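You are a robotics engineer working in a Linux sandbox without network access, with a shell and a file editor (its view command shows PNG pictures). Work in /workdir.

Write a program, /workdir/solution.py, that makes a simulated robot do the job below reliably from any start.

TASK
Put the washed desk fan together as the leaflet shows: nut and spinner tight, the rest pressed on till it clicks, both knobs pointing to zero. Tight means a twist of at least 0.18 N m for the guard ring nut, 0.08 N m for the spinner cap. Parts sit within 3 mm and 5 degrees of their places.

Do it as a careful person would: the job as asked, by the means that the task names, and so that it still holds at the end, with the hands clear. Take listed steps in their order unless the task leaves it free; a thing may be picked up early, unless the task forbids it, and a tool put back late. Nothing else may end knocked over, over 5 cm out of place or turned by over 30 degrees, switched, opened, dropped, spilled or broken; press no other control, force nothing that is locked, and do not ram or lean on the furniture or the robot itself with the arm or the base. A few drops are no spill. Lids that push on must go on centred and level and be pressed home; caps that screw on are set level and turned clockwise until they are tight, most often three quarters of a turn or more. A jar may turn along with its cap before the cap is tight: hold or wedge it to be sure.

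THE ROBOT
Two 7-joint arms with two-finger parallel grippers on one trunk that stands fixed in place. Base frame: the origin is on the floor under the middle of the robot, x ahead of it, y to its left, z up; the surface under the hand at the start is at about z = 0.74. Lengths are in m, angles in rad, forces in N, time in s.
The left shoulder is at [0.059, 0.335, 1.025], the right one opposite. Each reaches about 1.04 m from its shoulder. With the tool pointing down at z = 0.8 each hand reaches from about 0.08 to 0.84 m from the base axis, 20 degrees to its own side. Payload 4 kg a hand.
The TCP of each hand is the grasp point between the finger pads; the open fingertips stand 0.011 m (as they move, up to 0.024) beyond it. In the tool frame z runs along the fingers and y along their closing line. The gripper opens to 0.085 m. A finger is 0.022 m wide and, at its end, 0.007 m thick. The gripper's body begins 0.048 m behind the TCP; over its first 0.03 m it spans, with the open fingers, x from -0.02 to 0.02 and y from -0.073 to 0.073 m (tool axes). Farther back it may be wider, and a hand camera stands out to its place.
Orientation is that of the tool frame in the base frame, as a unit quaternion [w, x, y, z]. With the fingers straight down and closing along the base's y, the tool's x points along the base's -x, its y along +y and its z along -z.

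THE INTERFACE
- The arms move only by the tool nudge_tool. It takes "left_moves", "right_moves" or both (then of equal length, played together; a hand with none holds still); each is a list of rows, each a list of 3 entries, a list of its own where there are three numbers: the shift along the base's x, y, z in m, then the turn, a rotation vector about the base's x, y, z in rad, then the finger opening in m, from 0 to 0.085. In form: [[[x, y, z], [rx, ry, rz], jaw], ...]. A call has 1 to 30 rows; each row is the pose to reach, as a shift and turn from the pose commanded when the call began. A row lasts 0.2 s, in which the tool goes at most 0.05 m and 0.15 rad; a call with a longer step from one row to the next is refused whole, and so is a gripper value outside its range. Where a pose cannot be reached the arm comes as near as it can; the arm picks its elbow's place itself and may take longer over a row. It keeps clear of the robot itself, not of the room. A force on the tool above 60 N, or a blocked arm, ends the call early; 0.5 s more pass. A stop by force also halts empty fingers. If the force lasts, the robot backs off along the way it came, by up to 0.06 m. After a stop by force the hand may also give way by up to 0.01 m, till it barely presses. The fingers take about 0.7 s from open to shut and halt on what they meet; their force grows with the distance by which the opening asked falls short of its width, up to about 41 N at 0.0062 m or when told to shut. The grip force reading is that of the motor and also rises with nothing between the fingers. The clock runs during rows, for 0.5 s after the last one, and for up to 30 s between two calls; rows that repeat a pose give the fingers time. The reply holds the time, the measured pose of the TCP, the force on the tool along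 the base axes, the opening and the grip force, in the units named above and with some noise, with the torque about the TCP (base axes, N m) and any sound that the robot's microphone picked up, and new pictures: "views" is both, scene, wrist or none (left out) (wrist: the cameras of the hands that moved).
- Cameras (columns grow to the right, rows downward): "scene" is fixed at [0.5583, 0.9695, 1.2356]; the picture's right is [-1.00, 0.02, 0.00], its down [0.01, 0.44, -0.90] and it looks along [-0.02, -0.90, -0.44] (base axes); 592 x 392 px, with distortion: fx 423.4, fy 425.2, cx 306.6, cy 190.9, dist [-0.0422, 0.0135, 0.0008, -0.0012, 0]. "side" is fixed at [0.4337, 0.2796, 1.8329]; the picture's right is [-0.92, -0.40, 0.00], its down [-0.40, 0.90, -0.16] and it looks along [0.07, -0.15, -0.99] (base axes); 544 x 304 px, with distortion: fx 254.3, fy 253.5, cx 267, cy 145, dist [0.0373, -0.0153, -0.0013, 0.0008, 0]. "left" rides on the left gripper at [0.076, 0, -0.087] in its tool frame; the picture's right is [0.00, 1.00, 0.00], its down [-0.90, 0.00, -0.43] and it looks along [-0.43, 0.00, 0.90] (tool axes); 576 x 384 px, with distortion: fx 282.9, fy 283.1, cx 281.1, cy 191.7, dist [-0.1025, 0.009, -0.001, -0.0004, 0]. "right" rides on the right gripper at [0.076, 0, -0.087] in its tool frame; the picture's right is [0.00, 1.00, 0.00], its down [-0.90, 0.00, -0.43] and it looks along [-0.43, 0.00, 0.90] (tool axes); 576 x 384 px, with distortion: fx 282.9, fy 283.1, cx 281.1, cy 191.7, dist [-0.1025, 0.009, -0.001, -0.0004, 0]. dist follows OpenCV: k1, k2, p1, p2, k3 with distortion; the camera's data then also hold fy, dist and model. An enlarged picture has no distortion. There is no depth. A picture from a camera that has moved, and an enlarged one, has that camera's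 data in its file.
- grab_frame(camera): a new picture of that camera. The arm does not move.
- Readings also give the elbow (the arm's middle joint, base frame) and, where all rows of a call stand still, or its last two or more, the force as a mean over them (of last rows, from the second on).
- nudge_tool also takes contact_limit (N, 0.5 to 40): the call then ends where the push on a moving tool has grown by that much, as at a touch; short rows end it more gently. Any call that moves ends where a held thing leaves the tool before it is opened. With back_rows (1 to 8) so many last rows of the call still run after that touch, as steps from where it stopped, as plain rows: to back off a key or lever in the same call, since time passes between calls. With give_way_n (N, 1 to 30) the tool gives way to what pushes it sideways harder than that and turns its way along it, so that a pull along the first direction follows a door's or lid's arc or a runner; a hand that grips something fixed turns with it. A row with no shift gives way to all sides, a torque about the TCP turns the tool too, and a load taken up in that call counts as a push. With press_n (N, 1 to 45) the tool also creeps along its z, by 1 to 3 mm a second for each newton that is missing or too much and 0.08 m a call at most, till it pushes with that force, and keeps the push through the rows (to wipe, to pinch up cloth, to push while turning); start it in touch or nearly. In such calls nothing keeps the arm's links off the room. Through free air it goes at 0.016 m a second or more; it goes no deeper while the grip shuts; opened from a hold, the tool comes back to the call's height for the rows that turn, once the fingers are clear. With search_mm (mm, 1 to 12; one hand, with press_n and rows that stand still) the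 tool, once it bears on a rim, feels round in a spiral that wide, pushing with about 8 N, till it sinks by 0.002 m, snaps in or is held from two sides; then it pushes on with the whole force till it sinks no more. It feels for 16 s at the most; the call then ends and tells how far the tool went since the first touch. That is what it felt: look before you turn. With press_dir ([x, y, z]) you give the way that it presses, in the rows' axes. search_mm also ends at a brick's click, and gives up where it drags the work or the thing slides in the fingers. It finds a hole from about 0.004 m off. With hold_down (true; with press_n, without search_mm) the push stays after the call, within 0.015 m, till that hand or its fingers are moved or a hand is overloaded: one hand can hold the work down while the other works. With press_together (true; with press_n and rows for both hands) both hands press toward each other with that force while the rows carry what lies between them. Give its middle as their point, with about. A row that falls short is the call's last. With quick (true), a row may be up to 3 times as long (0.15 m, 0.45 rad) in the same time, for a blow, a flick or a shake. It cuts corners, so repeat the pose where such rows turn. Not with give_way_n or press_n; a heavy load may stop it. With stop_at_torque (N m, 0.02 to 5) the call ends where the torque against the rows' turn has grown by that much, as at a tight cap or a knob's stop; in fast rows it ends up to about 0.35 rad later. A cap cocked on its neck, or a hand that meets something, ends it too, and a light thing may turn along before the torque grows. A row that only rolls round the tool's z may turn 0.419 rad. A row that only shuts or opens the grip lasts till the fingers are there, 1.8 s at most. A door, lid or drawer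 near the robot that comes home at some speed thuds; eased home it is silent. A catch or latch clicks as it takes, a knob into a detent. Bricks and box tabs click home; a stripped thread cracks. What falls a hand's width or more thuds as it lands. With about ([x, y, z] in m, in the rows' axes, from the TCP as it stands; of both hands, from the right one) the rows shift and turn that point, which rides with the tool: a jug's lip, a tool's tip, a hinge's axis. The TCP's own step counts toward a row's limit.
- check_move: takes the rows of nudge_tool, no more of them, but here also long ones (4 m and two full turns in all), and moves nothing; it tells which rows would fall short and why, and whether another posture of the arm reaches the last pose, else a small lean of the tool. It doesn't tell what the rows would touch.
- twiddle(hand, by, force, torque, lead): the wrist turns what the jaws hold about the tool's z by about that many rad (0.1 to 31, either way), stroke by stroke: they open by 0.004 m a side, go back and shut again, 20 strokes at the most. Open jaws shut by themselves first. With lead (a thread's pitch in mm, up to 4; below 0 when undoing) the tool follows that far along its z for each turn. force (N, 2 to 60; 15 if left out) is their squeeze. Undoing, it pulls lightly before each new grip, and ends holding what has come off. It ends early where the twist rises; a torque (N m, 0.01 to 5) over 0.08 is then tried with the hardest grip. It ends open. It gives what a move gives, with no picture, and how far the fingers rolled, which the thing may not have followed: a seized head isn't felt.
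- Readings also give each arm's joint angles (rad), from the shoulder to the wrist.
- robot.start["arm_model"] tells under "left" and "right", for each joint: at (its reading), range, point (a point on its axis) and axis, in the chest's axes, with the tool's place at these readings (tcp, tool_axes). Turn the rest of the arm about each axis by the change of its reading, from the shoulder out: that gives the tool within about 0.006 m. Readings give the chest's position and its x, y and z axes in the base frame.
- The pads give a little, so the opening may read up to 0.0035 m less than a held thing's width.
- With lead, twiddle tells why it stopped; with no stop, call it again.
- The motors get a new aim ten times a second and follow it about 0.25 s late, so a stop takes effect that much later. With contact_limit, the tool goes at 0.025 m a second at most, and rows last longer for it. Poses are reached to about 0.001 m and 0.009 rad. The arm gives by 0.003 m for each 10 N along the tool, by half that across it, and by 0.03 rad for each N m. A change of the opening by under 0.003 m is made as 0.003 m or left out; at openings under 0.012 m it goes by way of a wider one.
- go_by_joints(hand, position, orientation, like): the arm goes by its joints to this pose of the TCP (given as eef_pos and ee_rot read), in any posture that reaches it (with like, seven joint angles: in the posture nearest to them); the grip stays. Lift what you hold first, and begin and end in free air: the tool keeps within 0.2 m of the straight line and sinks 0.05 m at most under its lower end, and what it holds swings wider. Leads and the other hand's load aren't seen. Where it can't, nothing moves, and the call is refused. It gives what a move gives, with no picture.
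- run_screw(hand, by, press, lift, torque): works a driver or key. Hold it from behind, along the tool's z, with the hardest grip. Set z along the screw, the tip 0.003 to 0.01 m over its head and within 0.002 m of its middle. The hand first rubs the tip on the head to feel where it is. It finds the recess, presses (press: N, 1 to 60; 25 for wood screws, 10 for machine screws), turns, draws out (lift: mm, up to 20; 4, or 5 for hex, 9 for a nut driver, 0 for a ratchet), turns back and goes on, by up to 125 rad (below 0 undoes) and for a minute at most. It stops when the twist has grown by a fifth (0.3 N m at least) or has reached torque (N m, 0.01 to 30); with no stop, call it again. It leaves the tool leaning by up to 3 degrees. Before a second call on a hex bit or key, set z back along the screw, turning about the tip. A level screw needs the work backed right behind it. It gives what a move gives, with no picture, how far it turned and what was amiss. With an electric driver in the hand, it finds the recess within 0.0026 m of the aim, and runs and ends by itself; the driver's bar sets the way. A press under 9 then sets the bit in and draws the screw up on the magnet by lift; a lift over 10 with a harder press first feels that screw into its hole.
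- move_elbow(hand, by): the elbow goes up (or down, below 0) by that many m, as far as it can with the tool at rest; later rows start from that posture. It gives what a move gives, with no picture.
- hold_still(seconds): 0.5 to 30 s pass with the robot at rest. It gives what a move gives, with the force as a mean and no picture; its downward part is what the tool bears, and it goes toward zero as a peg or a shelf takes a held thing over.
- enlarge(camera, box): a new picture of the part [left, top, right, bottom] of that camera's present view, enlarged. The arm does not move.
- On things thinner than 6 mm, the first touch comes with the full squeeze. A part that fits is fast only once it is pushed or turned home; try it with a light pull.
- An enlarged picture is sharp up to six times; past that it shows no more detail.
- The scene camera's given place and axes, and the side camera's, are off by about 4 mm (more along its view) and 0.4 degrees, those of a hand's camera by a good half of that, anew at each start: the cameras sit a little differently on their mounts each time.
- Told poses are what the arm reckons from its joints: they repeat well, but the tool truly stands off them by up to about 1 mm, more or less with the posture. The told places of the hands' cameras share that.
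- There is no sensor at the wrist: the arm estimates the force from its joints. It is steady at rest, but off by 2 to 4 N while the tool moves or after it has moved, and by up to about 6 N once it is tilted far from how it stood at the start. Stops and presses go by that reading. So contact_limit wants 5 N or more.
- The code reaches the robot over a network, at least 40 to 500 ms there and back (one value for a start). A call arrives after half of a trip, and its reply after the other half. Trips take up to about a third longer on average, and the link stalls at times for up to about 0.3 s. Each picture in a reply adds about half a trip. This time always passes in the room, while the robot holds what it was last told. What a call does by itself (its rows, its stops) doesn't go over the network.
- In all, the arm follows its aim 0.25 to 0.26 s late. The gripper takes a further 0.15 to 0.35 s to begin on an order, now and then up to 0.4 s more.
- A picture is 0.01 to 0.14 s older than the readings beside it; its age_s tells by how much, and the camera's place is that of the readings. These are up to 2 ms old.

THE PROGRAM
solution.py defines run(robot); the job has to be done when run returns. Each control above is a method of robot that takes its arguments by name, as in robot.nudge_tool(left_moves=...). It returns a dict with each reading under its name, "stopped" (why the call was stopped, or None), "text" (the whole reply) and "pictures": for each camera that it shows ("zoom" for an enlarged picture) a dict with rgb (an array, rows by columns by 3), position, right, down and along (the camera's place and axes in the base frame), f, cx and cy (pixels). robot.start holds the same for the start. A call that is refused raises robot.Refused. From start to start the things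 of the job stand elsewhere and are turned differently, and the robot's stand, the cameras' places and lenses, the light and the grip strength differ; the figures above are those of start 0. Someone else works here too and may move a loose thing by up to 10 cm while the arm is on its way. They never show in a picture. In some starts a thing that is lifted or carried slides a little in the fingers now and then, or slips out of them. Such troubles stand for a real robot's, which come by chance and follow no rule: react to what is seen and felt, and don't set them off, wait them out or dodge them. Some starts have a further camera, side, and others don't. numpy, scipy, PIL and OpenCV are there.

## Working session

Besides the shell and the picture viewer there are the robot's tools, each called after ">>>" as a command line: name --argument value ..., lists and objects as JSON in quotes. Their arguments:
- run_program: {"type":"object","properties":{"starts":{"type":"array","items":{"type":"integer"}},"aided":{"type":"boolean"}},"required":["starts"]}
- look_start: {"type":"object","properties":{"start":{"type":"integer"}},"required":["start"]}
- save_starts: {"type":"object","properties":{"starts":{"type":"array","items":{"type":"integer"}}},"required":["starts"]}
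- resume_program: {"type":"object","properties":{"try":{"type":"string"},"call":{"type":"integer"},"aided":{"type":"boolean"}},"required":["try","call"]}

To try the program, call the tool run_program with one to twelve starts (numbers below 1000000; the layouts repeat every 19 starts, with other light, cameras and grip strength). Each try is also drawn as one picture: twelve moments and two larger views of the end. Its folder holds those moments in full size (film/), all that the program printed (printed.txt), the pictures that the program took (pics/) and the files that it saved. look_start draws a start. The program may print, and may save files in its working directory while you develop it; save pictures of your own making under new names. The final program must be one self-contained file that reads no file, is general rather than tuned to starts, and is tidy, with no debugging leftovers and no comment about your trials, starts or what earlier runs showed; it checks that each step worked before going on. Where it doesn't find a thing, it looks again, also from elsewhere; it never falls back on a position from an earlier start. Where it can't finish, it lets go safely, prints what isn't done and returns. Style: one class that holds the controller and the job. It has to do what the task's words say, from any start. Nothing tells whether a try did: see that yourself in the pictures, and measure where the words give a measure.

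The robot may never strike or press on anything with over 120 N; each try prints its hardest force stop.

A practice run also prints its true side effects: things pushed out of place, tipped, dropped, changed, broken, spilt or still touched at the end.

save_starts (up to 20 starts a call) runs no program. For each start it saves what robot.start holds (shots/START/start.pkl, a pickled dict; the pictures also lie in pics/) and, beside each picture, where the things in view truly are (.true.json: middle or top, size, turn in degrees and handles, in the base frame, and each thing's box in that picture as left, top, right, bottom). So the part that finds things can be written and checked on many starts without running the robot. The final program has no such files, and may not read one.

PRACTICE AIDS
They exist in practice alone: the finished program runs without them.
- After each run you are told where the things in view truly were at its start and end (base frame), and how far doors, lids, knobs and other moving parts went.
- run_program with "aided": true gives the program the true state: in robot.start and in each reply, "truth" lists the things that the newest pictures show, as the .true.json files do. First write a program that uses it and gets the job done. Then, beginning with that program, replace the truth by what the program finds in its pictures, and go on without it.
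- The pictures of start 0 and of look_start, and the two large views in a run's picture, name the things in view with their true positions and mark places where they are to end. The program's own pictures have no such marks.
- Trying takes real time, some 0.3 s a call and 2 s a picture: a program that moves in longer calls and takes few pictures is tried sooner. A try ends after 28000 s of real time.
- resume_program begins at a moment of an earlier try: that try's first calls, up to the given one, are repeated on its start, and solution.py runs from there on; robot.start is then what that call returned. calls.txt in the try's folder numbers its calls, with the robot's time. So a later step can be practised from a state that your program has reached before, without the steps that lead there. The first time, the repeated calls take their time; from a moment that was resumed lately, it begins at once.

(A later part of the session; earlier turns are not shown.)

>>> run_program --starts '[6047,36,44]' --aided true

```text
start 6047: the program ran to its end; ended at 489 s after 312 calls; force stops 0; side effects: none; picture: runs/032_start6047/film.png
truly, at the start (base frame, m): desk fan base middle [0.588, -0.043, 0.835], turned -84.0 degrees; rear fan guard middle [0.635, 0.313, 0.762], turned 180.0 degrees; fan rotor middle [0.496, -0.23, 0.758], turned -160.0 degrees; speed knob middle [0.503, 0.375, 0.752], turned -111.0 degrees; timer knob middle [0.671, 0.09, 0.748], turned 91.0 degrees; guard ring nut middle [0.554, 0.187, 0.751], turned -137.0 degrees; spinner cap middle [0.443, -0.389, 0.752], turned -174.0 degrees; front fan guard middle [0.638, -0.308, 0.771], turned -90.0 degrees; hub cover middle [0.457, 0.21, 0.753], turned -90.0 degrees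; fan drying tray middle [0.577, -0.277, 0.745], turned -90.0 degrees; fan drying tray middle [0.572, 0.28, 0.745], turned -90.0 degrees
truly, at the end (base frame, m): desk fan base middle [0.588, -0.043, 0.835], turned -84.0 degrees; rear fan guard middle [0.632, 0.337, 0.762], turned 176.0 degrees; fan rotor middle [0.496, -0.23, 0.758], turned -160.0 degrees; speed knob middle [0.503, 0.375, 0.752], turned -111.0 degrees; timer knob middle [0.671, 0.09, 0.748], turned 91.0 degrees; guard ring nut middle [0.554, 0.187, 0.751], turned -137.0 degrees; spinner cap middle [0.443, -0.389, 0.752], turned -174.0 degrees; front fan guard middle [0.638, -0.308, 0.771], turned -90.0 degrees; hub cover middle [0.457, 0.21, 0.753], turned -90.0 degrees; green toddler t-shirt middle [0.6, 0.569, 0.762], its own corners (two of the hem, then the upper outer ends) [[0.645, 0.513, 0.756], [0.614, 0.516, 0.741], [0.628, 0.573, 0.741], [0.496, 0.516, 0.741]], the middle of its top edge [0.584, 0.604, 0.744], 23% lying open; fan drying tray middle [0.572, 0.28, 0.745], turned -90.0 degrees; fan drying tray middle [0.577, -0.277, 0.745], turned -90.0 degrees

start 36: the program crashed; ended at 319 s after 237 calls; force stops 0; side effects: none; picture: runs/032_start36/film.png
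truly, at the start (base frame, m): desk fan base middle [0.607, -0.022, 0.835], turned -88.0 degrees; rear fan guard middle [0.636, 0.326, 0.762], turned 178.0 degrees; fan rotor middle [0.5, -0.257, 0.758], turned -166.0 degrees; speed knob middle [0.464, 0.384, 0.752], turned -166.0 degrees; timer knob middle [0.634, 0.125, 0.748], turned -166.0 degrees; guard ring nut middle [0.574, 0.204, 0.751], turned -89.0 degrees; spinner cap middle [0.449, -0.406, 0.752], turned -20.0 degrees; front fan guard middle [0.632, -0.351, 0.771], turned -96.0 degrees; hub cover middle [0.454, 0.318, 0.753], turned -98.0 degrees; fan drying tray middle [0.575, -0.314, 0.745], turned -96.0 degrees; fan drying tray middle [0.572, 0.296, 0.745], turned -92.0 degrees
truly, at the end (base frame, m): desk fan base middle [0.607, -0.022, 0.835], turned -88.0 degrees; rear fan guard middle [0.646, 0.42, 0.769], turned -177.0 degrees; fan rotor middle [0.5, -0.257, 0.758], turned -166.0 degrees; speed knob middle [0.464, 0.384, 0.752], turned -166.0 degrees; timer knob middle [0.634, 0.125, 0.748], turned -166.0 degrees; guard ring nut middle [0.574, 0.204, 0.751], turned -89.0 degrees; spinner cap middle [0.449, -0.406, 0.752], turned -20.0 degrees; front fan guard middle [0.632, -0.351, 0.771], turned -96.0 degrees; hub cover middle [0.454, 0.318, 0.753], turned -98.0 degrees; green toddler t-shirt middle [0.599, 0.57, 0.762], its own corners (two of the hem, then the upper outer ends) [[0.645, 0.514, 0.756], [0.613, 0.517, 0.741], [0.628, 0.573, 0.741], [0.496, 0.516, 0.741]], the middle of its top edge [0.584, 0.604, 0.744], 23% lying open; fan drying tray middle [0.572, 0.296, 0.745], turned -92.0 degrees; fan drying tray middle [0.575, -0.314, 0.745], turned -96.0 degrees; desk fan leaflet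 middle [0.913, 0.087, 0.873], turned -98.0 degrees
Traceback (most recent call last):
  File "solution.py", line 1570, in run
    s.glide(hand,point+.13*UP,axes); s.glide(hand,point+.05*UP,axes)
    ~~~~~~~^^^^^^^^^^^^^^^^^^^^^^^^
  File "solution.py", line 646, in glide
    raise RuntimeError(f'the {hand} hand was stopped: {stopped}')
RuntimeError: the left hand was stopped: stopped in row 4 (left hand): the held thing left the tool; the commanded pose is now the measured one

start 44: the program ran to its end; ended at 490 s after 313 calls; force stops 0; side effects: none; picture: runs/032_start44/film.png
truly, at the start (base frame, m): desk fan base middle [0.586, 0.151, 0.835], turned 100.0 degrees; rear fan guard middle [0.59, 0.452, 0.762], turned -179.0 degrees; fan rotor middle [0.434, -0.098, 0.758], turned -158.0 degrees; speed knob middle [0.406, 0.523, 0.752], turned -163.0 degrees; timer knob middle [0.567, 0.309, 0.752], turned 169.0 degrees; guard ring nut middle [0.483, 0.343, 0.751], turned -89.0 degrees; spinner cap middle [0.647, -0.033, 0.752], turned -89.0 degrees; front fan guard middle [0.577, -0.172, 0.771], turned -88.0 degrees; hub cover middle [0.396, 0.34, 0.753], turned -100.0 degrees; fan drying tray middle [0.527, 0.419, 0.745], turned -89.0 degrees; fan drying tray middle [0.515, -0.143, 0.745], turned -88.0 degrees
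truly, at the end (base frame, m): desk fan base middle [0.586, 0.151, 0.835], turned 100.0 degrees; rear fan guard middle [0.593, 0.474, 0.762], turned -172.0 degrees; fan rotor middle [0.434, -0.098, 0.758], turned -158.0 degrees; speed knob middle [0.406, 0.523, 0.752], turned -163.0 degrees; timer knob middle [0.567, 0.309, 0.752], turned 169.0 degrees; guard ring nut middle [0.483, 0.343, 0.751], turned -89.0 degrees; spinner cap middle [0.647, -0.033, 0.752], turned -89.0 degrees; front fan guard middle [0.577, -0.172, 0.771], turned -88.0 degrees; hub cover middle [0.396, 0.34, 0.753], turned -100.0 degrees; fan drying tray middle [0.527, 0.419, 0.745], turned -89.0 degrees; green toddler t-shirt middle [0.55, 0.719, 0.762], its own corners (two of the hem, then the upper outer ends) [[0.596, 0.663, 0.756], [0.564, 0.666, 0.741], [0.579, 0.723, 0.741], [0.446, 0.666, 0.741]], the middle of its top edge [0.534, 0.754, 0.744], 23% lying open; desk fan leaflet middle [0.864, 0.235, 0.873], turned -79.0 degrees
```

```bash
cd /workdir && for d in runs/032*; do echo $d; grep RES $d/log.txt | sed 's/.*RES //; s/o78.5 short //' | sort -s -V -k1,1; done
```

```text
runs/032_start36
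runs/032_start44
d5 -0.1 | g2.7 t0 dz0.0 | g2.7 t0 dz0.5 | g2.7 t1 dz-1.0
d5 1.0 | g2.1 t0 dz0.0 | g2.1 t2 dz-3.3 | g2.1 t4 dz-4.7
d5 0.3 | g2.1 t0 dz0.0 | g2.1 t3 dz-3.6 | g2.1 t4 dz-5.6
d7 0.5 | g2.4 t0 dz0.0 | g2.4 t1 dz-1.2 | g2.4 t1 dz-1.9
d7 0.1 | g3.3 t0 dz0.0 | g3.3 t0 dz-0.9 | g3.3 t1 dz-1.0
d7 0.2 | g3.6 t0 dz0.0 | g3.6 t0 dz-0.5 | g3.6 t1 dz-1.5
d9 0.1 | g2.7 t0 dz0.0 | g2.7 t0 dz-0.6 | g2.7 t1 dz-1.0
d9 -0.5 | g2.1 t0 dz0.0 | g2.1 t1 dz-1.5 | g2.1 t1 dz-1.7
d9 0.2 | g3.6 t0 dz0.0 | g3.6 t0 dz0.1 | g3.6 t0 dz-0.2
d11 -0.3 | g2.4 t0 dz0.0 | g2.4 t0 dz-0.6 | g2.4 t1 dz-1.0
d11 0.2 | g3.6 t0 dz0.0 | g3.6 t0 dz-0.4 | g3.6 t0 dz0.1
d11 0.1 | g2.7 t0 dz0.0 | g2.7 t0 dz0.0 | g2.7 t1 dz-1.1
d14 -0.2 | g3.6 t0 dz0.0 | g3.6 t0 dz-0.5 | g3.6 t0 dz-0.8
d14 0.3 | g2.1 t0 dz0.0 | g2.1 t0 dz-1.1 | g2.1 t0 dz-0.4
d14 -0.2 | g3.3 t0 dz0.0 | g3.3 t0 dz-0.1 | g3.3 t0 dz-0.5
d18 -0.5 | g6.3 t0 dz0.0 | g6.0 t5 dz-5.7 | g6.0 t5 dz-6.1
d18 -0.5 | g6.9 t0 dz0.0 | g6.0 t8 dz-10.6 | g6.0 t8 dz-11.0
d18 0.5 | g5.1 t0 dz0.0 | g4.8 t7 dz-9.5 | g4.8 t7 dz-9.6
runs/032_start6047
d5 0.2 | g3.5 t0 dz0.0 | g3.5 t1 dz-0.8 | g3.5 t3 dz-4.1
d5 0.5 | g3.5 t0 dz0.0 | g3.5 t0 dz0.8 | g3.5 t0 dz-0.3
d5 0.4 | g2.0 t0 dz0.0 | g2.0 t3 dz-3.7 | g2.0 t5 dz-5.8
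d7 0.1 | g3.5 t0 dz0.0 | g3.5 t0 dz0.0 | g3.5 t0 dz0.5
d7 -0.3 | g3.2 t0 dz0.0 | g3.2 t0 dz-0.3 | g3.2 t1 dz-1.1
d7 -0.0 | g3.5 t0 dz0.0 | g3.5 t1 dz-1.2 | g3.2 t2 dz-2.1
d9 0.1 | g2.3 t0 dz0.0 | g2.3 t1 dz0.4 | g2.3 t1 dz-0.8
d9 -0.2 | g3.5 t0 dz0.0 | g3.5 t0 dz-0.1 | g3.5 t1 dz-0.4
d9 0.4 | g2.9 t0 dz0.0 | g2.9 t0 dz-0.3 | g2.9 t0 dz-1.5
d11 -0.1 | g3.5 t0 dz0.0 | g3.5 t0 dz-0.9 | g3.5 t0 dz-0.1
d11 -0.5 | g2.0 t0 dz0.0 | g2.0 t0 dz-1.2 | g2.0 t0 dz-0.8
d11 0.3 | g2.0 t0 dz0.0 | g2.0 t1 dz-0.8 | g2.0 t1 dz-0.8
d14 0.5 | g2.9 t0 dz0.0 | g2.9 t1 dz0.5 | g2.9 t0 dz0.4
d14 0.3 | g3.2 t0 dz0.0 | g3.2 t0 dz-0.6 | g3.2 t0 dz-0.2
d14 -0.7 | g3.2 t0 dz0.0 | g3.2 t0 dz-0.1 | g2.3 t1 dz-1.3
d18 -0.0 | g6.1 t0 dz0.0 | g5.5 t7 dz-9.1 | g5.5 t7 dz-8.6
d18 -0.1 | g5.5 t0 dz0.0 | g5.2 t8 dz-10.9 | g5.2 t9 dz-10.6
d18 0.6 | g4.3 t0 dz0.0 | g4.3 t3 dz-3.5 | g4.3 t2 dz-3.3grep: runs/032_start36/log.txt: No such file or directory
```

```bash
cd /workdir && ls && cat build.sh && grep -n "depth" src/a_head.py | head -30 && ls runs 2>/dev/null | tail -5
```

```text
base.py
build.sh
dev
exp1.py
mont.py
pics
runs
shots
show.py
solution.py
src
start0
truth.py
vis0.py
#!/bin/bash
cd /workdir
cat src/a_head.py src/b_class.py > src/final.py
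if [ "$1" = final ]; then cp src/final.py solution.py; else cat src/final.py src/dev_hooks.py $2 > solution.py; fi
python3 -c "import solution" && wc -l solution.py
41:    height=.017, radius=.014, width=.0277, depth=.013, entry=.796, rest=.787, seat=.787, fix='press',
45:# In the leaflet's order. The fingertips grip at `depth` under a part's top, at `offset` from its
53:        height=.036, radius=.08, width=.004, depth=.011, entry=.924, rest=.906, seat=.906, fix='lay',
58:        height=.014, radius=.023, width=.0458, depth=.011, entry=.902, rest=.893, seat=.887, fix='screw',
63:        height=.028, radius=.065, width=.038, depth=.009, entry=.958, rest=.920, seat=.920, fix='lay',
64:        hue='blue', aside=.1, flipped=dict(depth=.006),
68:        height=.016, radius=.014, width=.0278, depth=.013, entry=.946, rest=.939, seat=.936, fix='screw',
73:        height=.055, radius=.084, width=.0482, depth=.0085, entry=.961, rest=.9545, seat=.9545, fix='press',
74:        hue='green', face=.024, aside=.1, flipped=dict(width=.008, depth=.011, offset=.0805),
78:        height=.018, radius=.024, width=.0476, depth=.0095, entry=.9725, rest=.966, seat=.966, fix='press',
79:        hue='yellow', aside=.1, flipped=dict(depth=.015),
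210:    depth = np.maximum(rays @ pic['along'], 1e-3)
211:    u, v = rays @ pic['right'] / depth, rays @ pic['down'] / depth
031_start72
031_start73
032_start36
032_start44
032_start6047
```

```bash
cd /workdir && cat src/a_head.py
```

```text
"""Put the desk fan together in the order of its leaflet, seeing with the two hand cameras.

Lengths are in m, angles in rad, forces in N, all in the robot's base frame. A part's position is
the middle of its top. A hand's bearing is the direction in which its camera stands out, its lean
swings the fingers toward the camera's side, and its twist is the bearing as seen from the shoulder.
"""
from functools import lru_cache, partial
from itertools import product
from types import SimpleNamespace

import cv2
import numpy as np
from scipy.optimize import least_squares
from scipy.spatial.transform import Rotation

UP = np.array([0., 0., 1.])
TABLE, TRAY_FLOOR, TRAY_RIM = .740, .744, .751
TRAY_HALF = np.array([.158, .128])
CELL = .002
GRID = np.stack(np.meshgrid(np.arange(.2, .9, CELL), np.arange(-.66, .72, CELL), indexing='ij'), -1)

SIDE, OTHER = {'left': 1, 'right': -1}, {'left': 'right', 'right': 'left'}
SHOULDER = {hand: np.array([.06, .33 * side, 1.025]) for hand, side in SIDE.items()}
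WRIST, FOLDED, REACH, MOST_TWIST, OPEN = .3095, .27, .722, 2.5, .085
LEANS = (0., .15, .3, .42)
CAMERA = np.array([.0755, 0, -.087])
CAMERA_AXES = np.array([[0, -.9026, -.4305], [1, 0, 0], [0, -.4305, .9026]])

# The base, measured from the motor's axis; its y runs from the knobs' edge toward the motor.
PLATE, PLATE_TOP, BOSS_TOP, SHAFT_TOP = np.array([[-.0775, -.13], [.0775, .07]]), .770, .888, .930
HEAD_BOTTOM, PITCH = .865, .001
LEVELS = np.array([.757, .785, .81, .885, .905, .925, .945, .965])
PINS = {'speed knob': (-.04, -.095), 'timer knob': (.04, -.095)}

# An outline is what shows of an upright thing from above: profiles of (radius, height over its top).
# A shape is a part's whole section from top to underside: (radius, height over its middle). Both in mm.
DISC = [[(16., 0)]]
SET_KNOB = [[(13., 0), (13.6, -.5), (13.75, -1.5), (16., -17)]]
BOSS = [[(13.3, 0)], [(7., 4)], [(3., 42)]]
KNOB = dict(
    height=.017, radius=.014, width=.0277, depth=.013, entry=.796, rest=.787, seat=.787, fix='press',
    outline=[[(13., 0), (13.6, -.5), (13.75, -1.5), (13.85, -16.5)]],
    shape=[(13.6, 8), (13.9, -8.5), (3.2, -7.6)])

# In the leaflet's order. The fingertips grip at `depth` under a part's top, at `offset` from its
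# axis; `flipped` tells the grip when it lies upside down. Its top stands at `entry` as it meets its
# mate, at `rest` once on it, and at `seat` when home. Its round `face` shows its `hue`.
PARTS = {name: SimpleNamespace(**{'offset': 0, 'aside': 0, 'face': spec['radius'], 'flipped': {}, **spec})
         for name, spec in {
    'speed knob': dict(KNOB, hue='blue'),
    'timer knob': dict(KNOB, hue='orange'),
    'rear guard': dict(
        height=.036, radius=.08, width=.004, depth=.011, entry=.924, rest=.906, seat=.906, fix='lay',
        hue='plain', face=.0314, offset=.0785,
        outline=[[(14.2, -33.1)], [(31.4, -33.1)], [(79.85, 0)]],
        shape=[(14.2, -15), (31.4, -15), (80, 18), (31.4, -18), (14.2, -18)]),
    'ring nut': dict(
        height=.014, radius=.023, width=.0458, depth=.011, entry=.902, rest=.893, seat=.887, fix='screw',
        hue='plain', torque=.2,
        outline=[[(22.9, 0), (22.9, -14)], [(13.8, 0)]],
        shape=[(13.8, 7), (22.9, 7), (22.9, -7), (13.8, -7)]),
    'rotor': dict(
        height=.028, radius=.065, width=.038, depth=.009, entry=.958, rest=.920, seat=.920, fix='lay',
        hue='blue', aside=.1, flipped=dict(depth=.006),
        outline=[[(19., 0)], [(3.25, 0)]],
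        shape=[(3.25, 14), (19, 14), (65.5, -6), (19, -14), (3.3, -13)]),
    'spinner': dict(
        height=.016, radius=.014, width=.0278, depth=.013, entry=.946, rest=.939, seat=.936, fix='screw',
        hue='plain', torque=.125,
        outline=[[(12., -.3), (14.03, -4.5), (14., -16)]],
        shape=[(12, 7.7), (14, 3), (14, -8), (3.3, -7.5)]),
    'front guard': dict(
        height=.055, radius=.084, width=.0482, depth=.0085, entry=.961, rest=.9545, seat=.9545, fix='press',
        hue='green', face=.024, aside=.1, flipped=dict(width=.008, depth=.011, offset=.0805),
        outline=[[(24.1, 0)], [(18.15, 0)]],
        shape=[(18.15, 27.5), (24.1, 27.5), (83.8, -15), (83.8, -27.5), (23.8, 12.5)]),
    'hub cover': dict(
        height=.018, radius=.024, width=.0476, depth=.0095, entry=.9725, rest=.966, seat=.966, fix='press',
        hue='yellow', aside=.1, flipped=dict(depth=.015),
        outline=[[(23.65, -2), (23.65, -11.5)]],
        shape=[(23.65, 7.5), (23.65, -3), (18, -9)]),
}.items()}


# Geometry

def wrap(angle):
    return (angle + np.pi) % (2 * np.pi) - np.pi


def spin(vector):
    return Rotation.from_rotvec(vector).as_matrix()


def turn_of(matrix):
    return Rotation.from_matrix(matrix).as_rotvec()


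def about_z(angle):
    cos, sin = np.cos(angle), np.sin(angle)
    return np.array([[cos, -sin, 0], [sin, cos, 0], [0, 0, 1]])


def direction(vector):
    return np.arctan2(vector[1], vector[0])


def apart(a, b):
    """Level distance between points."""
    return np.linalg.norm(np.asarray(a)[..., :2] - np.asarray(b)[..., :2], axis=-1)


def spokes(count):
    angles = np.arange(count) * 2 * np.pi / count
    return np.c_[np.cos(angles), np.sin(angles), np.zeros(count)]


def attitude(bearing, lean=0.):
    return about_z(bearing) @ spin([0, -lean, 0]) @ np.diag([1., -1., -1.])


def bearing_of(axes):
    return direction(axes[:, 1]) + np.pi / 2


def lean_of(axes, up=UP):
    return np.arctan2(up @ axes[:, 0], -up @ axes[:, 2])


def heading(hand, point):
    return direction(np.asarray(point)[:2] - SHOULDER[hand][:2])


def nearer_hand(point):
    return min(SIDE, key=lambda hand: apart(point, SHOULDER[hand]))


def twist_of(hand, point, axes):
    return wrap(bearing_of(axes) - heading(hand, point))


def within_reach(hand, point, axes):
    """The point itself, or the nearest one at its height that the tool reaches in this attitude."""
    wrist = point - WRIST * axes[:, 2] - SHOULDER[hand]
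    least, most = np.sqrt(np.maximum(np.square([FOLDED, REACH]) - wrist[2] ** 2, 0)) / np.hypot(*wrist[:2])
    return point + wrist * [1, 1, 0] * (np.clip(1, least, most) - 1)


def strain(hand, point, axes):
    """How awkward a pose is for the arm; infinite if it is out of reach."""
    twist = abs(twist_of(hand, point, axes))
    stretch = np.linalg.norm(point - WRIST * axes[:, 2] - SHOULDER[hand])
    if twist > MOST_TWIST or not FOLDED < stretch < REACH:
        return np.inf
    return .3 * twist + 3 * max(0, twist - 1.8) + 30 * max(0, stretch - REACH + .03, FOLDED + .07 - stretch)


def tip_length(gap):
    """How far the fingertips stand beyond the TCP at this opening."""
    return np.sqrt(.05715 ** 2 - (gap / 2 - .00538) ** 2) - .0324


def hand_points(opening, gap):
    """Corners of the fingers, body and camera in the tool frame, while closing down to gap."""
    points = [(x, side * y, tip_length(gap) - height)
              for side, x, height in product((-1, 1), (-.011, 0, .011), (0, .006, .012, .025, .05))
              for y in (gap / 2, opening / 2 + .003, opening / 2 + .008 + .45 * height)]
    points += [(x, side * min(.073, opening / 2 + .04), -.048) for x in (-.02, .02) for side in (-1, 1)]
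    points += [*product((.055, .1), (-.03, 0, .03), [-.07]), *product([-.062], (-.02, 0, .02), [-.095])]
    return np.vstack([points] + [spokes(12) * .043 - back * UP for back in (.078, .105, .135, .17)])


def way_in(axes):
    """From where the hand comes to a grasp: from above or, leaning back, along its fingers."""
    return .05 * UP if axes[2, 0] > -.1 else -.14 * axes[:, 2]


def clearance(points, posts, below=False):
    """Least gap between the points and upright posts, given as rows of x, y, radius, top and bottom.

    The room below a post counts as free only if that is asked for.
    """
    posts = posts[apart(posts, points.mean(0)) < posts[:, 2] + .2]
    gaps = np.maximum(apart(points[:, None], posts) - posts[:, 2], points[:, 2:] - posts[:, 3])
    return (np.maximum(gaps, posts[:, 4] - points[:, 2:]) if below else gaps).min(initial=.1)


def rectangle(corners, centre, angle):
    """Points along the edge of a rectangle that is turned about its origin and set at centre."""
    (x0, y0), (x1, y1) = corners
    ends = np.array([(x0, y0), (x1, y0), (x1, y1), (x0, y1), (x0, y0)])
    edge = np.vstack([np.linspace(a, b, int(apart(a, b) / .006)) for a, b in zip(ends, ends[1:])])
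    return centre + edge @ about_z(angle)[:2, :2].T


def inside(points, corners, centre, angle, margin=0.):
    local = (np.asarray(points)[..., :2] - centre) @ about_z(angle)[:2, :2]
    return ((local > corners[0] - margin) & (local < corners[1] + margin)).all(-1)


def posts_at(spots, radius, top, bottom=0.):
    spots = np.atleast_2d(spots)[:, :2]
    return np.c_[spots, np.tile([radius, top, bottom], (len(spots), 1))]


# Pictures

def project(pic, points):
    rays = points - pic['position']
    depth = np.maximum(rays @ pic['along'], 1e-3)
    u, v = rays @ pic['right'] / depth, rays @ pic['down'] / depth
    if 'dist' in pic:
        k1, k2, p1, p2, k3 = pic['dist']
        r2 = u * u + v * v
        k = 1 + r2 * (k1 + r2 * (k2 + r2 * k3))
        u, v = (u * k + 2 * p1 * u * v + p2 * (r2 + 2 * u * u),
                v * k + p1 * (r2 + 2 * v * v) + 2 * p2 * u * v)
    return np.stack([pic['cx'] + pic['f'] * u, pic['cy'] + pic.get('fy', pic['f']) * v], -1)


def remount(pic, error):
    """The picture with its camera shifted and turned by a mounting error, in the camera's axes."""
    axes = np.column_stack([pic['right'], pic['down'], pic['along']])
    right, down, along = (axes @ spin(error[3:])).T
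    return dict(pic, position=pic['position'] + axes @ error[:3], right=right, down=down, along=along)


def pixels_per_metre(pic, point):
    return pic['f'] / ((point - pic['position']) @ pic['along'])


def tones(rgb):
    """Blue against red, green against both, and lightness, on a log scale."""
    red, green, blue = np.moveaxis(np.log(rgb.astype(np.float32) + 8), -1, 0)
    return np.dstack([blue - red, green - (red + blue) / 2, (red + green + blue) / 3])


def weighted(image):
    return image * np.float32([2.5, 3.5, .8])


def sample(image, pixels):
    pixels = pixels.astype(np.float32)
    return cv2.remap(image, pixels[..., 0], pixels[..., 1], cv2.INTER_LINEAR)


def ramp(value, zero, one):
    return np.clip((value - zero) / (one - zero), 0, 1)


# Measuring round things in enlarged pictures

def normals_of(pic, points, tangents):
    """A curve's normals in the picture."""
    along = project(pic, points + .01 * tangents) - project(pic, points)
    return np.c_[-along[:, 1], along[:, 0]] / np.linalg.norm(along, axis=1)[:, None]


def contour(pic, outline, centre, count):
    """Points of an outline's silhouette about its centre, and their outward normals in the picture."""
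    out, eye = spokes(count), pic['position'] - centre
    points = []
    for profile in outline:
        radius, height = np.array(profile).T / 1000
        widest = np.argmax((radius - (out @ eye)[:, None]) / (eye[2] - height), 1)
        points.append(out * radius[widest, None] + np.outer(height[widest], UP))
    points = np.vstack(points)
    return points, normals_of(pic, centre + points, np.cross(UP, points))


def edge_finder(pic, blur):
    """A function that tells, for rows of pixels, how strong an edge across each row's normal is."""
    image = cv2.GaussianBlur(weighted(tones(pic['rgb'])), (0, 0), blur) * (blur * 1.25)
    slopes = cv2.Sobel(image, -1, 1, 0, ksize=1), cv2.Sobel(image, -1, 0, 1, ksize=1)

    def strength(pixels, normals):
        gx, gy = (sample(slope, pixels) for slope in slopes)
        nx, ny = normals.T[:, :, None, None]
        return np.maximum(np.linalg.norm(gx * nx + gy * ny, axis=-1)
                          - np.linalg.norm(gx * ny - gy * nx, axis=-1), 0)
    return strength


def nearest_edges(strength, pixels, normals, width):
    """The edge that each pixel has within width along its normal, and how far that can be trusted."""
    offsets, rows = np.linspace(-1.5, 1.5, 61) * width, np.arange(len(pixels))
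    edges = strength(pixels[:, None] + offsets[:, None] * normals[:, None], normals)
    best = np.clip(np.argmax(edges * np.exp(-.5 * (offsets / width) ** 2), 1), 1, 59)
    for _ in range(6):
        here = edges[rows, best]
        best = np.clip(best + (edges[rows, best + 1] > here) - (edges[rows, best - 1] > here), 1, 59)
    height = edges[rows, best]
    trust = np.sqrt(height / (height + .15)) * (height > .05) * (abs(offsets[best]) < 1.4 * width)
    return pixels + offsets[best, None] * normals, trust


def fit_outline(pic, outline, centre, span):
    """Fit a level outline near centre; returns its centre and the share of it that lies on edges."""
    scale = pixels_per_metre(pic, centre)
    step = max(.0004, 1 / scale, span / 30)
    steps = np.arange(-span, span + step / 2, step)
    shifts = np.stack(np.meshgrid(steps, steps, [0]), -1).reshape(-1, 3)
    points, normals = contour(pic, outline, centre, 72)
    edges = edge_finder(pic, max(1, .6 * step * scale))(
        project(pic, (centre + points)[:, None] + shifts), normals)
    centre = guess = centre + shifts[np.argmax((edges / (edges + .2)).mean(0))]
    strength = edge_finder(pic, 1.5)

    def misses(middle):
        return ((project(pic, middle + points) - found) * normals).sum(1) / scale

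    def residuals(middle):
        return np.r_[1000 * trust * misses(middle), (middle - guess) * [1, 1, 3]]

    for band in (.0012, .0007, .0004, .0003):
        points, normals = contour(pic, outline, centre, 120)
        found, trust = nearest_edges(strength, project(pic, centre + points), normals, max(band * scale, 1.5))
        centre = least_squares(residuals, centre, loss='cauchy', f_scale=band * 400, x_scale=.001).x
    shown = ((found > 0) & (found < pic['rgb'].shape[1::-1])).all(1)
    hits = shown & (trust > 0) & (abs(misses(centre)) < max(.0003, .8 / scale))
    return centre, hits.mean() / max(shown.mean(), .7)


def rims(pic, shape, centre, frame, count):
    """Points on those circles of a shape that face the camera, and their normals in the picture."""
    out, eye = spokes(count), (pic['position'] - centre) @ frame
    profile = np.array([(0, shape[0][1]), *shape, (0, shape[-1][1])]) / 1000
    (radius, height), (outward, upward) = profile[1:].T, np.diff(profile, axis=0).T
    facing = outward * (eye[2] - height) > upward * ((out @ eye)[:, None] - radius)
    spoke, circle = np.nonzero(facing[:, :-1] | facing[:, 1:])
    points = (out[spoke] * radius[circle, None] + np.outer(height[circle], UP)) @ frame.T
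    return points, normals_of(pic, centre + points, np.cross(frame[:, 2], points))


def underside(shape, up):
    """How far a shape reaches below its middle when its top faces this way."""
    radius, height = np.array(shape).T / 1000
    return max(radius * np.hypot(*up[:2]) - height * up[2])


def rough_poses(pics, shape, centre):
    """The best fitting poses of a shape near centre, from a search over shifts and tilts."""
    radius, height = abs(np.array(shape)).max(0) / 1000
    steps = np.arange(-.036, .0361, .0015)
    shifts = np.stack(np.meshgrid(steps[12:-12], steps[12:-12], steps[abs(steps) < height + .013]), -1)
    shifts = shifts.reshape(-1, 1, 3)
    scales = [pixels_per_metre(pic, centre) for pic in pics]
    finders = [edge_finder(pic, max(1, .0008 * scale)) for pic, scale in zip(pics, scales)]
    cells = [((project(pic, centre + shifts) - project(pic, centre)) / scale - steps[0]) / .0015
             for pic, scale in zip(pics, scales)]
    square, poses, spacing = np.dstack(np.meshgrid(steps, steps)).reshape(-1, 2), [], max(.15, .0036 / radius)
    for tilt in np.linspace(0, np.pi, round(np.pi / spacing) + 1):
        for way in spokes(int(2 * np.pi * np.sin(tilt) / spacing) + 1):
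            frame, match = spin(tilt * way), 0
            for pic, scale, strength, cell in zip(pics, scales, finders, cells):
                points, normals = rims(pic, shape, centre, frame, 20)
                edges = strength(project(pic, centre + points)[:, None] + square * scale, normals)
                match = match + sample(np.float32(edges / (edges + .15)).mean(0).reshape(len(steps), -1), cell)
            match *= centre[2] + shifts[..., 2] - underside(shape, frame[:, 2]) > TABLE - .004
            poses.append((match.max(), centre + shifts[match.argmax(), 0], frame))
    return [pose[1:] for pose in sorted(poses, key=lambda pose: -pose[0])[:4]]


def fit_pose(pics, shape, centre, frame):
    """Refine a shape's pose in several pictures; returns how strong an edge each point has, and the pose."""
    finders, scales = [edge_finder(pic, 1.5) for pic in pics], [pixels_per_metre(pic, centre) for pic in pics]

    def misses(change):
        middle, turn = centre + change[:3], spin(frame[:, :2] @ change[3:])
        return np.concatenate([((project(pic, middle + points @ turn.T) - found) * normals).sum(1) / scale
                               for pic, scale, (points, normals), (found, _) in zip(pics, scales, drawn, edges)])

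    for band in (.002, .0014, .001, .0007, .0005):
        drawn = [rims(pic, shape, centre, frame, 60) for pic in pics]
        edges = [nearest_edges(strength, project(pic, centre + points), normals, max(band * scale, 1.5))
                 for pic, scale, strength, (points, normals) in zip(pics, scales, finders, drawn)]
        trust = np.concatenate([trust for _, trust in edges])
        change = least_squares(lambda change: 1000 * trust * misses(change), np.zeros(5), loss='cauchy',
                               f_scale=band * 400, x_scale=[.001, .001, .001, .05, .05]).x
        hits = trust ** 2 * (abs(misses(change)) < .0004 + .8 / min(scales))
        centre, frame = centre + change[:3], spin(frame[:, :2] @ change[3:]) @ frame
    return hits, centre, frame


def edge_share(pic, shape, centre, frame):
    """The share of a shape's rims that lies on the strongest edges near by."""
    scale, (points, normals) = pixels_per_metre(pic, centre), rims(pic, shape, centre, frame, 60)
    offsets = np.linspace(-.003, .003, 61) * scale
    edges = edge_finder(pic, 1.5)(project(pic, centre + points)[:, None] + offsets[:, None] * normals[:, None], normals)
    return np.mean(edges[:, abs(offsets) < .0004 * scale + .8].max(1) > np.maximum(.7 * edges.max(1), .03))


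def find_pose(pics, shape, centre):
    """The middle and the top's direction of a shape near centre, and the share of it that lies on edges."""
    fits = [fit_pose(pics, shape, middle, frame * [1, sign, sign])
            for middle, frame in rough_poses(pics, shape, centre) for sign in (1, -1)]
    par = .7 * max(fit[0].mean() for fit in fits)
    _, middle, frame = max(fits, key=lambda fit: (
        fit[1][2] - underside(shape, fit[2][:, 2]) > TABLE - .006, np.sum(fit[0] - par)))
    return middle, frame[:, 2], np.mean([edge_share(pic, shape, middle, frame) for pic in pics])


def pointer_angle(pic, centre):
    """Direction of the white bar on a knob, or None if it does not show."""
    whiteness = np.log(cv2.GaussianBlur(pic['rgb'].min(-1).astype(np.float32), (0, 0), 1) + 8)
    out, radii = spokes(360), np.linspace(.0045, .0115, 15)
    strips = [sample(whiteness, project(pic, centre + radii[:, None, None] * out + aside * np.cross(UP, out)))
              for aside in (-.0005, .0005, -.0022, .0022)]
    ridge = (np.minimum(*strips[:2]) - np.maximum(*strips[2:])).mean(0)
    if ridge.max() < .08:
        return None
    angle, across = direction(np.maximum(ridge - ridge.max() / 2, 0) @ out), np.linspace(-.0024, .0024, 97)
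    along, aside = about_z(angle).T[:2]
    slope = np.gradient(sample(whiteness, project(
        pic, centre + radii[:, None, None] * along + across[:, None] * aside)), axis=1)
    edges = [np.maximum(sign * slope - .4 * (sign * slope).max(1, keepdims=True), 1e-9) for sign in (1, -1)]
    middle = sum(edge @ across / edge.sum(1) for edge in edges) / 2
    return angle + np.median((middle[7:] - middle[:-7]) / (radii[7] - radii[0]))


# Finding things in wide pictures

def plan_view(pic):
    """A function that lays the picture on the grid at a height: tones against the table's, and a mask."""
    image = cv2.GaussianBlur(tones(pic['rgb']), (0, 0), .7)

    @lru_cache(None)
    def layer(height):
        points = np.dstack([GRID, np.full(GRID.shape[:2], height)])
        pixels, rays = project(pic, points), points - pic['position']
        u, v = np.moveaxis(pixels, -1, 0)
        past_fingers = (v < 226) | ((v < 340) & (abs(u - 283) < 80))
        ahead = rays @ pic['along'] > .55 * np.linalg.norm(rays, axis=-1)
        return sample(image, pixels), np.float32((u > 1) & (u < 574) & (v > 1) & past_fingers & ahead)

    colours, shown = layer(.745)
    ground = colours[(shown > 0) & (GRID[..., 0] > .35) & (GRID[..., 0] < .8)]
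    neutral = np.median(ground[ground[:, 2] >= np.percentile(ground[:, 2], 35)], 0)
    return lambda height: (layer(height)[0] - neutral, layer(height)[1])


def annulus(inner, outer):
    """An averaging kernel on the grid, and each of its cells' doubled direction."""
    cells = np.arange(-int(outer / CELL) - 1, int(outer / CELL) + 2) * CELL
    x, y = np.meshgrid(cells, cells, indexing='ij')
    radius = np.hypot(x, y)
    kernel = ramp(radius, inner - CELL / 2, inner + CELL / 2) * ramp(radius, outer + CELL / 2, outer - CELL / 2)
    return np.float32(kernel / kernel.sum()), np.float32(2 * np.arctan2(y, x))


def grain(view, height):
    """Cosine and sine of the edges' doubled direction on the grid, and where they are known."""
    colours, shown = view(height)
    gx, gy = np.gradient(weighted(colours), axis=(0, 1))
    shown = cv2.erode(shown, np.ones((3, 3)))
    weight = shown / ((gx * gx + gy * gy).sum(-1) + .03 ** 2)
    return (gx * gx - gy * gy).sum(-1) * weight, (2 * gx * gy).sum(-1) * weight, shown


HUES = {
    'blue': lambda b, g, l: ramp(b, .3, .5) * ramp(g, .2, .12),
    'green': lambda b, g, l: ramp(g, .08, .16) * ramp(b, 0, .12),
    'orange': lambda b, g, l: ramp(b, -.22, -.4) * ramp(g + .25 * b, .03, -.03),
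    'yellow': lambda b, g, l: ramp(b, -.2, -.35) * ramp(g + .25 * b, 0, .05),
    'plain': lambda b, g, l: (ramp(b, .3, .18) * ramp(b, -.45, -.3) * ramp(abs(g), .12, .07)
                              * ramp(l, -1.5, -1.1)),
    'vivid': lambda b, g, l: np.max([ramp(b, .4, .55), ramp(b, -.3, -.45), ramp(g, .08, .16)], 0),
    'cool': lambda b, g, l: b,
    'light': lambda b, g, l: l,
}


def ring_mean(view, hue, height, inner, outer, unseen=0.):
    """The mean of a hue over a ring about each cell of the grid."""
    (colours, shown), (kernel, _) = view(height), annulus(inner, outer)
    total = cv2.filter2D(np.float32(HUES[hue](*np.moveaxis(colours, -1, 0))) * shown, -1, kernel)
    share = cv2.filter2D(shown, -1, kernel)
    return np.where(share > .55, total / np.maximum(share, .1), unseen)


def roundness(view, height, radius):
    """How much of a circle about each cell of the grid lies on edges (0 to 1)."""
    cos, sin, shown = grain(view, height)
    kernel, angle = annulus(radius - .75 * CELL, radius + .75 * CELL)
    match = cv2.filter2D(cos, -1, kernel * np.cos(angle)) + cv2.filter2D(sin, -1, kernel * np.sin(angle))
    return ramp(match / np.maximum(cv2.filter2D(shown, -1, kernel), .6), 0, .9)


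def likeness(view, name):
    """For each cell of the grid, how much the picture looks like the thing standing there (0 to 1)."""
    mean, circle = partial(ring_mean, view), partial(roundness, view)
    hue = 'blue' if 'speed' in name else 'orange'
    if 'knob' in name:
        return (mean(hue, .755, 0, .011) * ramp(mean(hue, .755, .021, .028, 1), .2, .05)
                * ramp(mean('green', .755, .019, .026), .7, .3) * circle(.755, .014))
    if 'disc' in name:
        return mean(hue, .77, .005, .014) * mean('green', .77, .019, .026) * circle(.77, .016)
    if name == 'rear guard':
        return (np.sqrt(circle(.78, .079) * (circle(.747, .031) + circle(.747, .014)) / 2)
                * ramp(mean('light', .747, .017, .028) - mean('light', .755, .04, .07), -.1, .1)
                * ramp(mean('vivid', .76, 0, .08), .2, .05))
    if name == 'ring nut':
        return (ramp(mean('cool', .758, .015, .021) - mean('cool', .745, .03, .036, 9), 0, .08)
                * ramp(mean('light', .745, .03, .036) - mean('light', .751, .013, .023), -.2, .05)
                * np.sqrt(circle(.758, .023) * circle(.758, .014))
                * ramp(mean('vivid', .752, 0, .024), .3, .1))
    if name == 'rotor':
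        return (ramp(mean('blue', .76, .02, .055), .3, .6) * (1 - mean('blue', .755, .072, .085))
                * (circle(.772, .019) + circle(.772, .003) + circle(.758, .064)) / 2.2)
    if name == 'spinner':
        return (ramp(mean('cool', .758, 0, .01) - mean('cool', .745, .02, .026, 9), .02, .1)
                * ramp(mean('light', .758, 0, .01) - mean('light', .745, .02, .026), -.2, .05)
                * ramp(mean('vivid', .752, 0, .024), .25, .05) * mean('plain', .745, .02, .026)
                * circle(.755, .014))
    if name == 'front guard':
        return (mean('green', .799, 0, .022) * ramp(mean('green', .785, .034, .06), .6, .25)
                * (circle(.799, .024) + circle(.752, .084)) / 1.8)
    if name == 'hub cover':
        return mean('yellow', .757, 0, .021) * (1 - mean('yellow', .757, .031, .038)) * circle(.757, .024)
    return circle(.905, .08) * ramp(mean('vivid', .77, 0, .07), .1, .3)


def stray_likeness(pics, part):
    """For each level and cell, how much all the pictures look like the part lying there in any way."""
    scores = np.zeros((len(LEVELS), *GRID.shape[:2]))
    counts = np.zeros_like(scores)
    for view in map(plan_view, pics):
        for level, height in enumerate(LEVELS):
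            face = ring_mean(view, part.hue, height, .6 * part.face, .8 * part.face, -1)
            scores[level] += np.maximum(face, 0) * roundness(view, height, part.face)
            counts[level] += face >= 0
    return scores / np.maximum(counts, 2)


def peak(scores):
    """The best spot on the grid and its score."""
    cell = np.unravel_index(scores.argmax(), scores.shape)
    return GRID[cell], scores[cell]


def find_trays(pics):
    """Centre and turn of each rectangle with a tray's size."""
    cos, sin, shown = np.sum([grain(plan_view(pic), TRAY_RIM) for pic in pics], 0)
    cos, sin = cos / np.maximum(shown, 1), sin / np.maximum(shown, 1)
    size, (long, wide) = cos.shape[::-1], np.int_(np.round(TRAY_HALF / CELL))
    best, turns = np.zeros_like(cos), np.zeros_like(cos)
    for angle in np.radians(np.arange(-45, 46)):
        warp = cv2.getRotationMatrix2D((size[0] / 2, size[1] / 2), -np.degrees(angle), 1)
        across = cv2.warpAffine(np.float32(cos * np.cos(2 * angle) + sin * np.sin(2 * angle)), warp, size)
        ends, sides = cv2.blur(across, (115, 3)), cv2.blur(-across, (3, 145))
        edges = [np.roll(ends, long, 0), np.roll(ends, -long, 0), np.roll(sides, wide, 1), np.roll(sides, -wide, 1)]
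        match = cv2.warpAffine(np.prod(np.maximum(edges, .02), 0) ** .25, warp, size,
                               flags=cv2.INTER_LINEAR | cv2.WARP_INVERSE_MAP)
        turns[match > best] = angle
        best = np.maximum(best, match)
    trays = []
    while len(trays) < 2 and best.max() > .45:
        centre, _ = peak(best)
        trays.append((centre, float(turns.flat[best.argmax()])))
        best[apart(GRID, centre) < .25] = 0
    return trays
```

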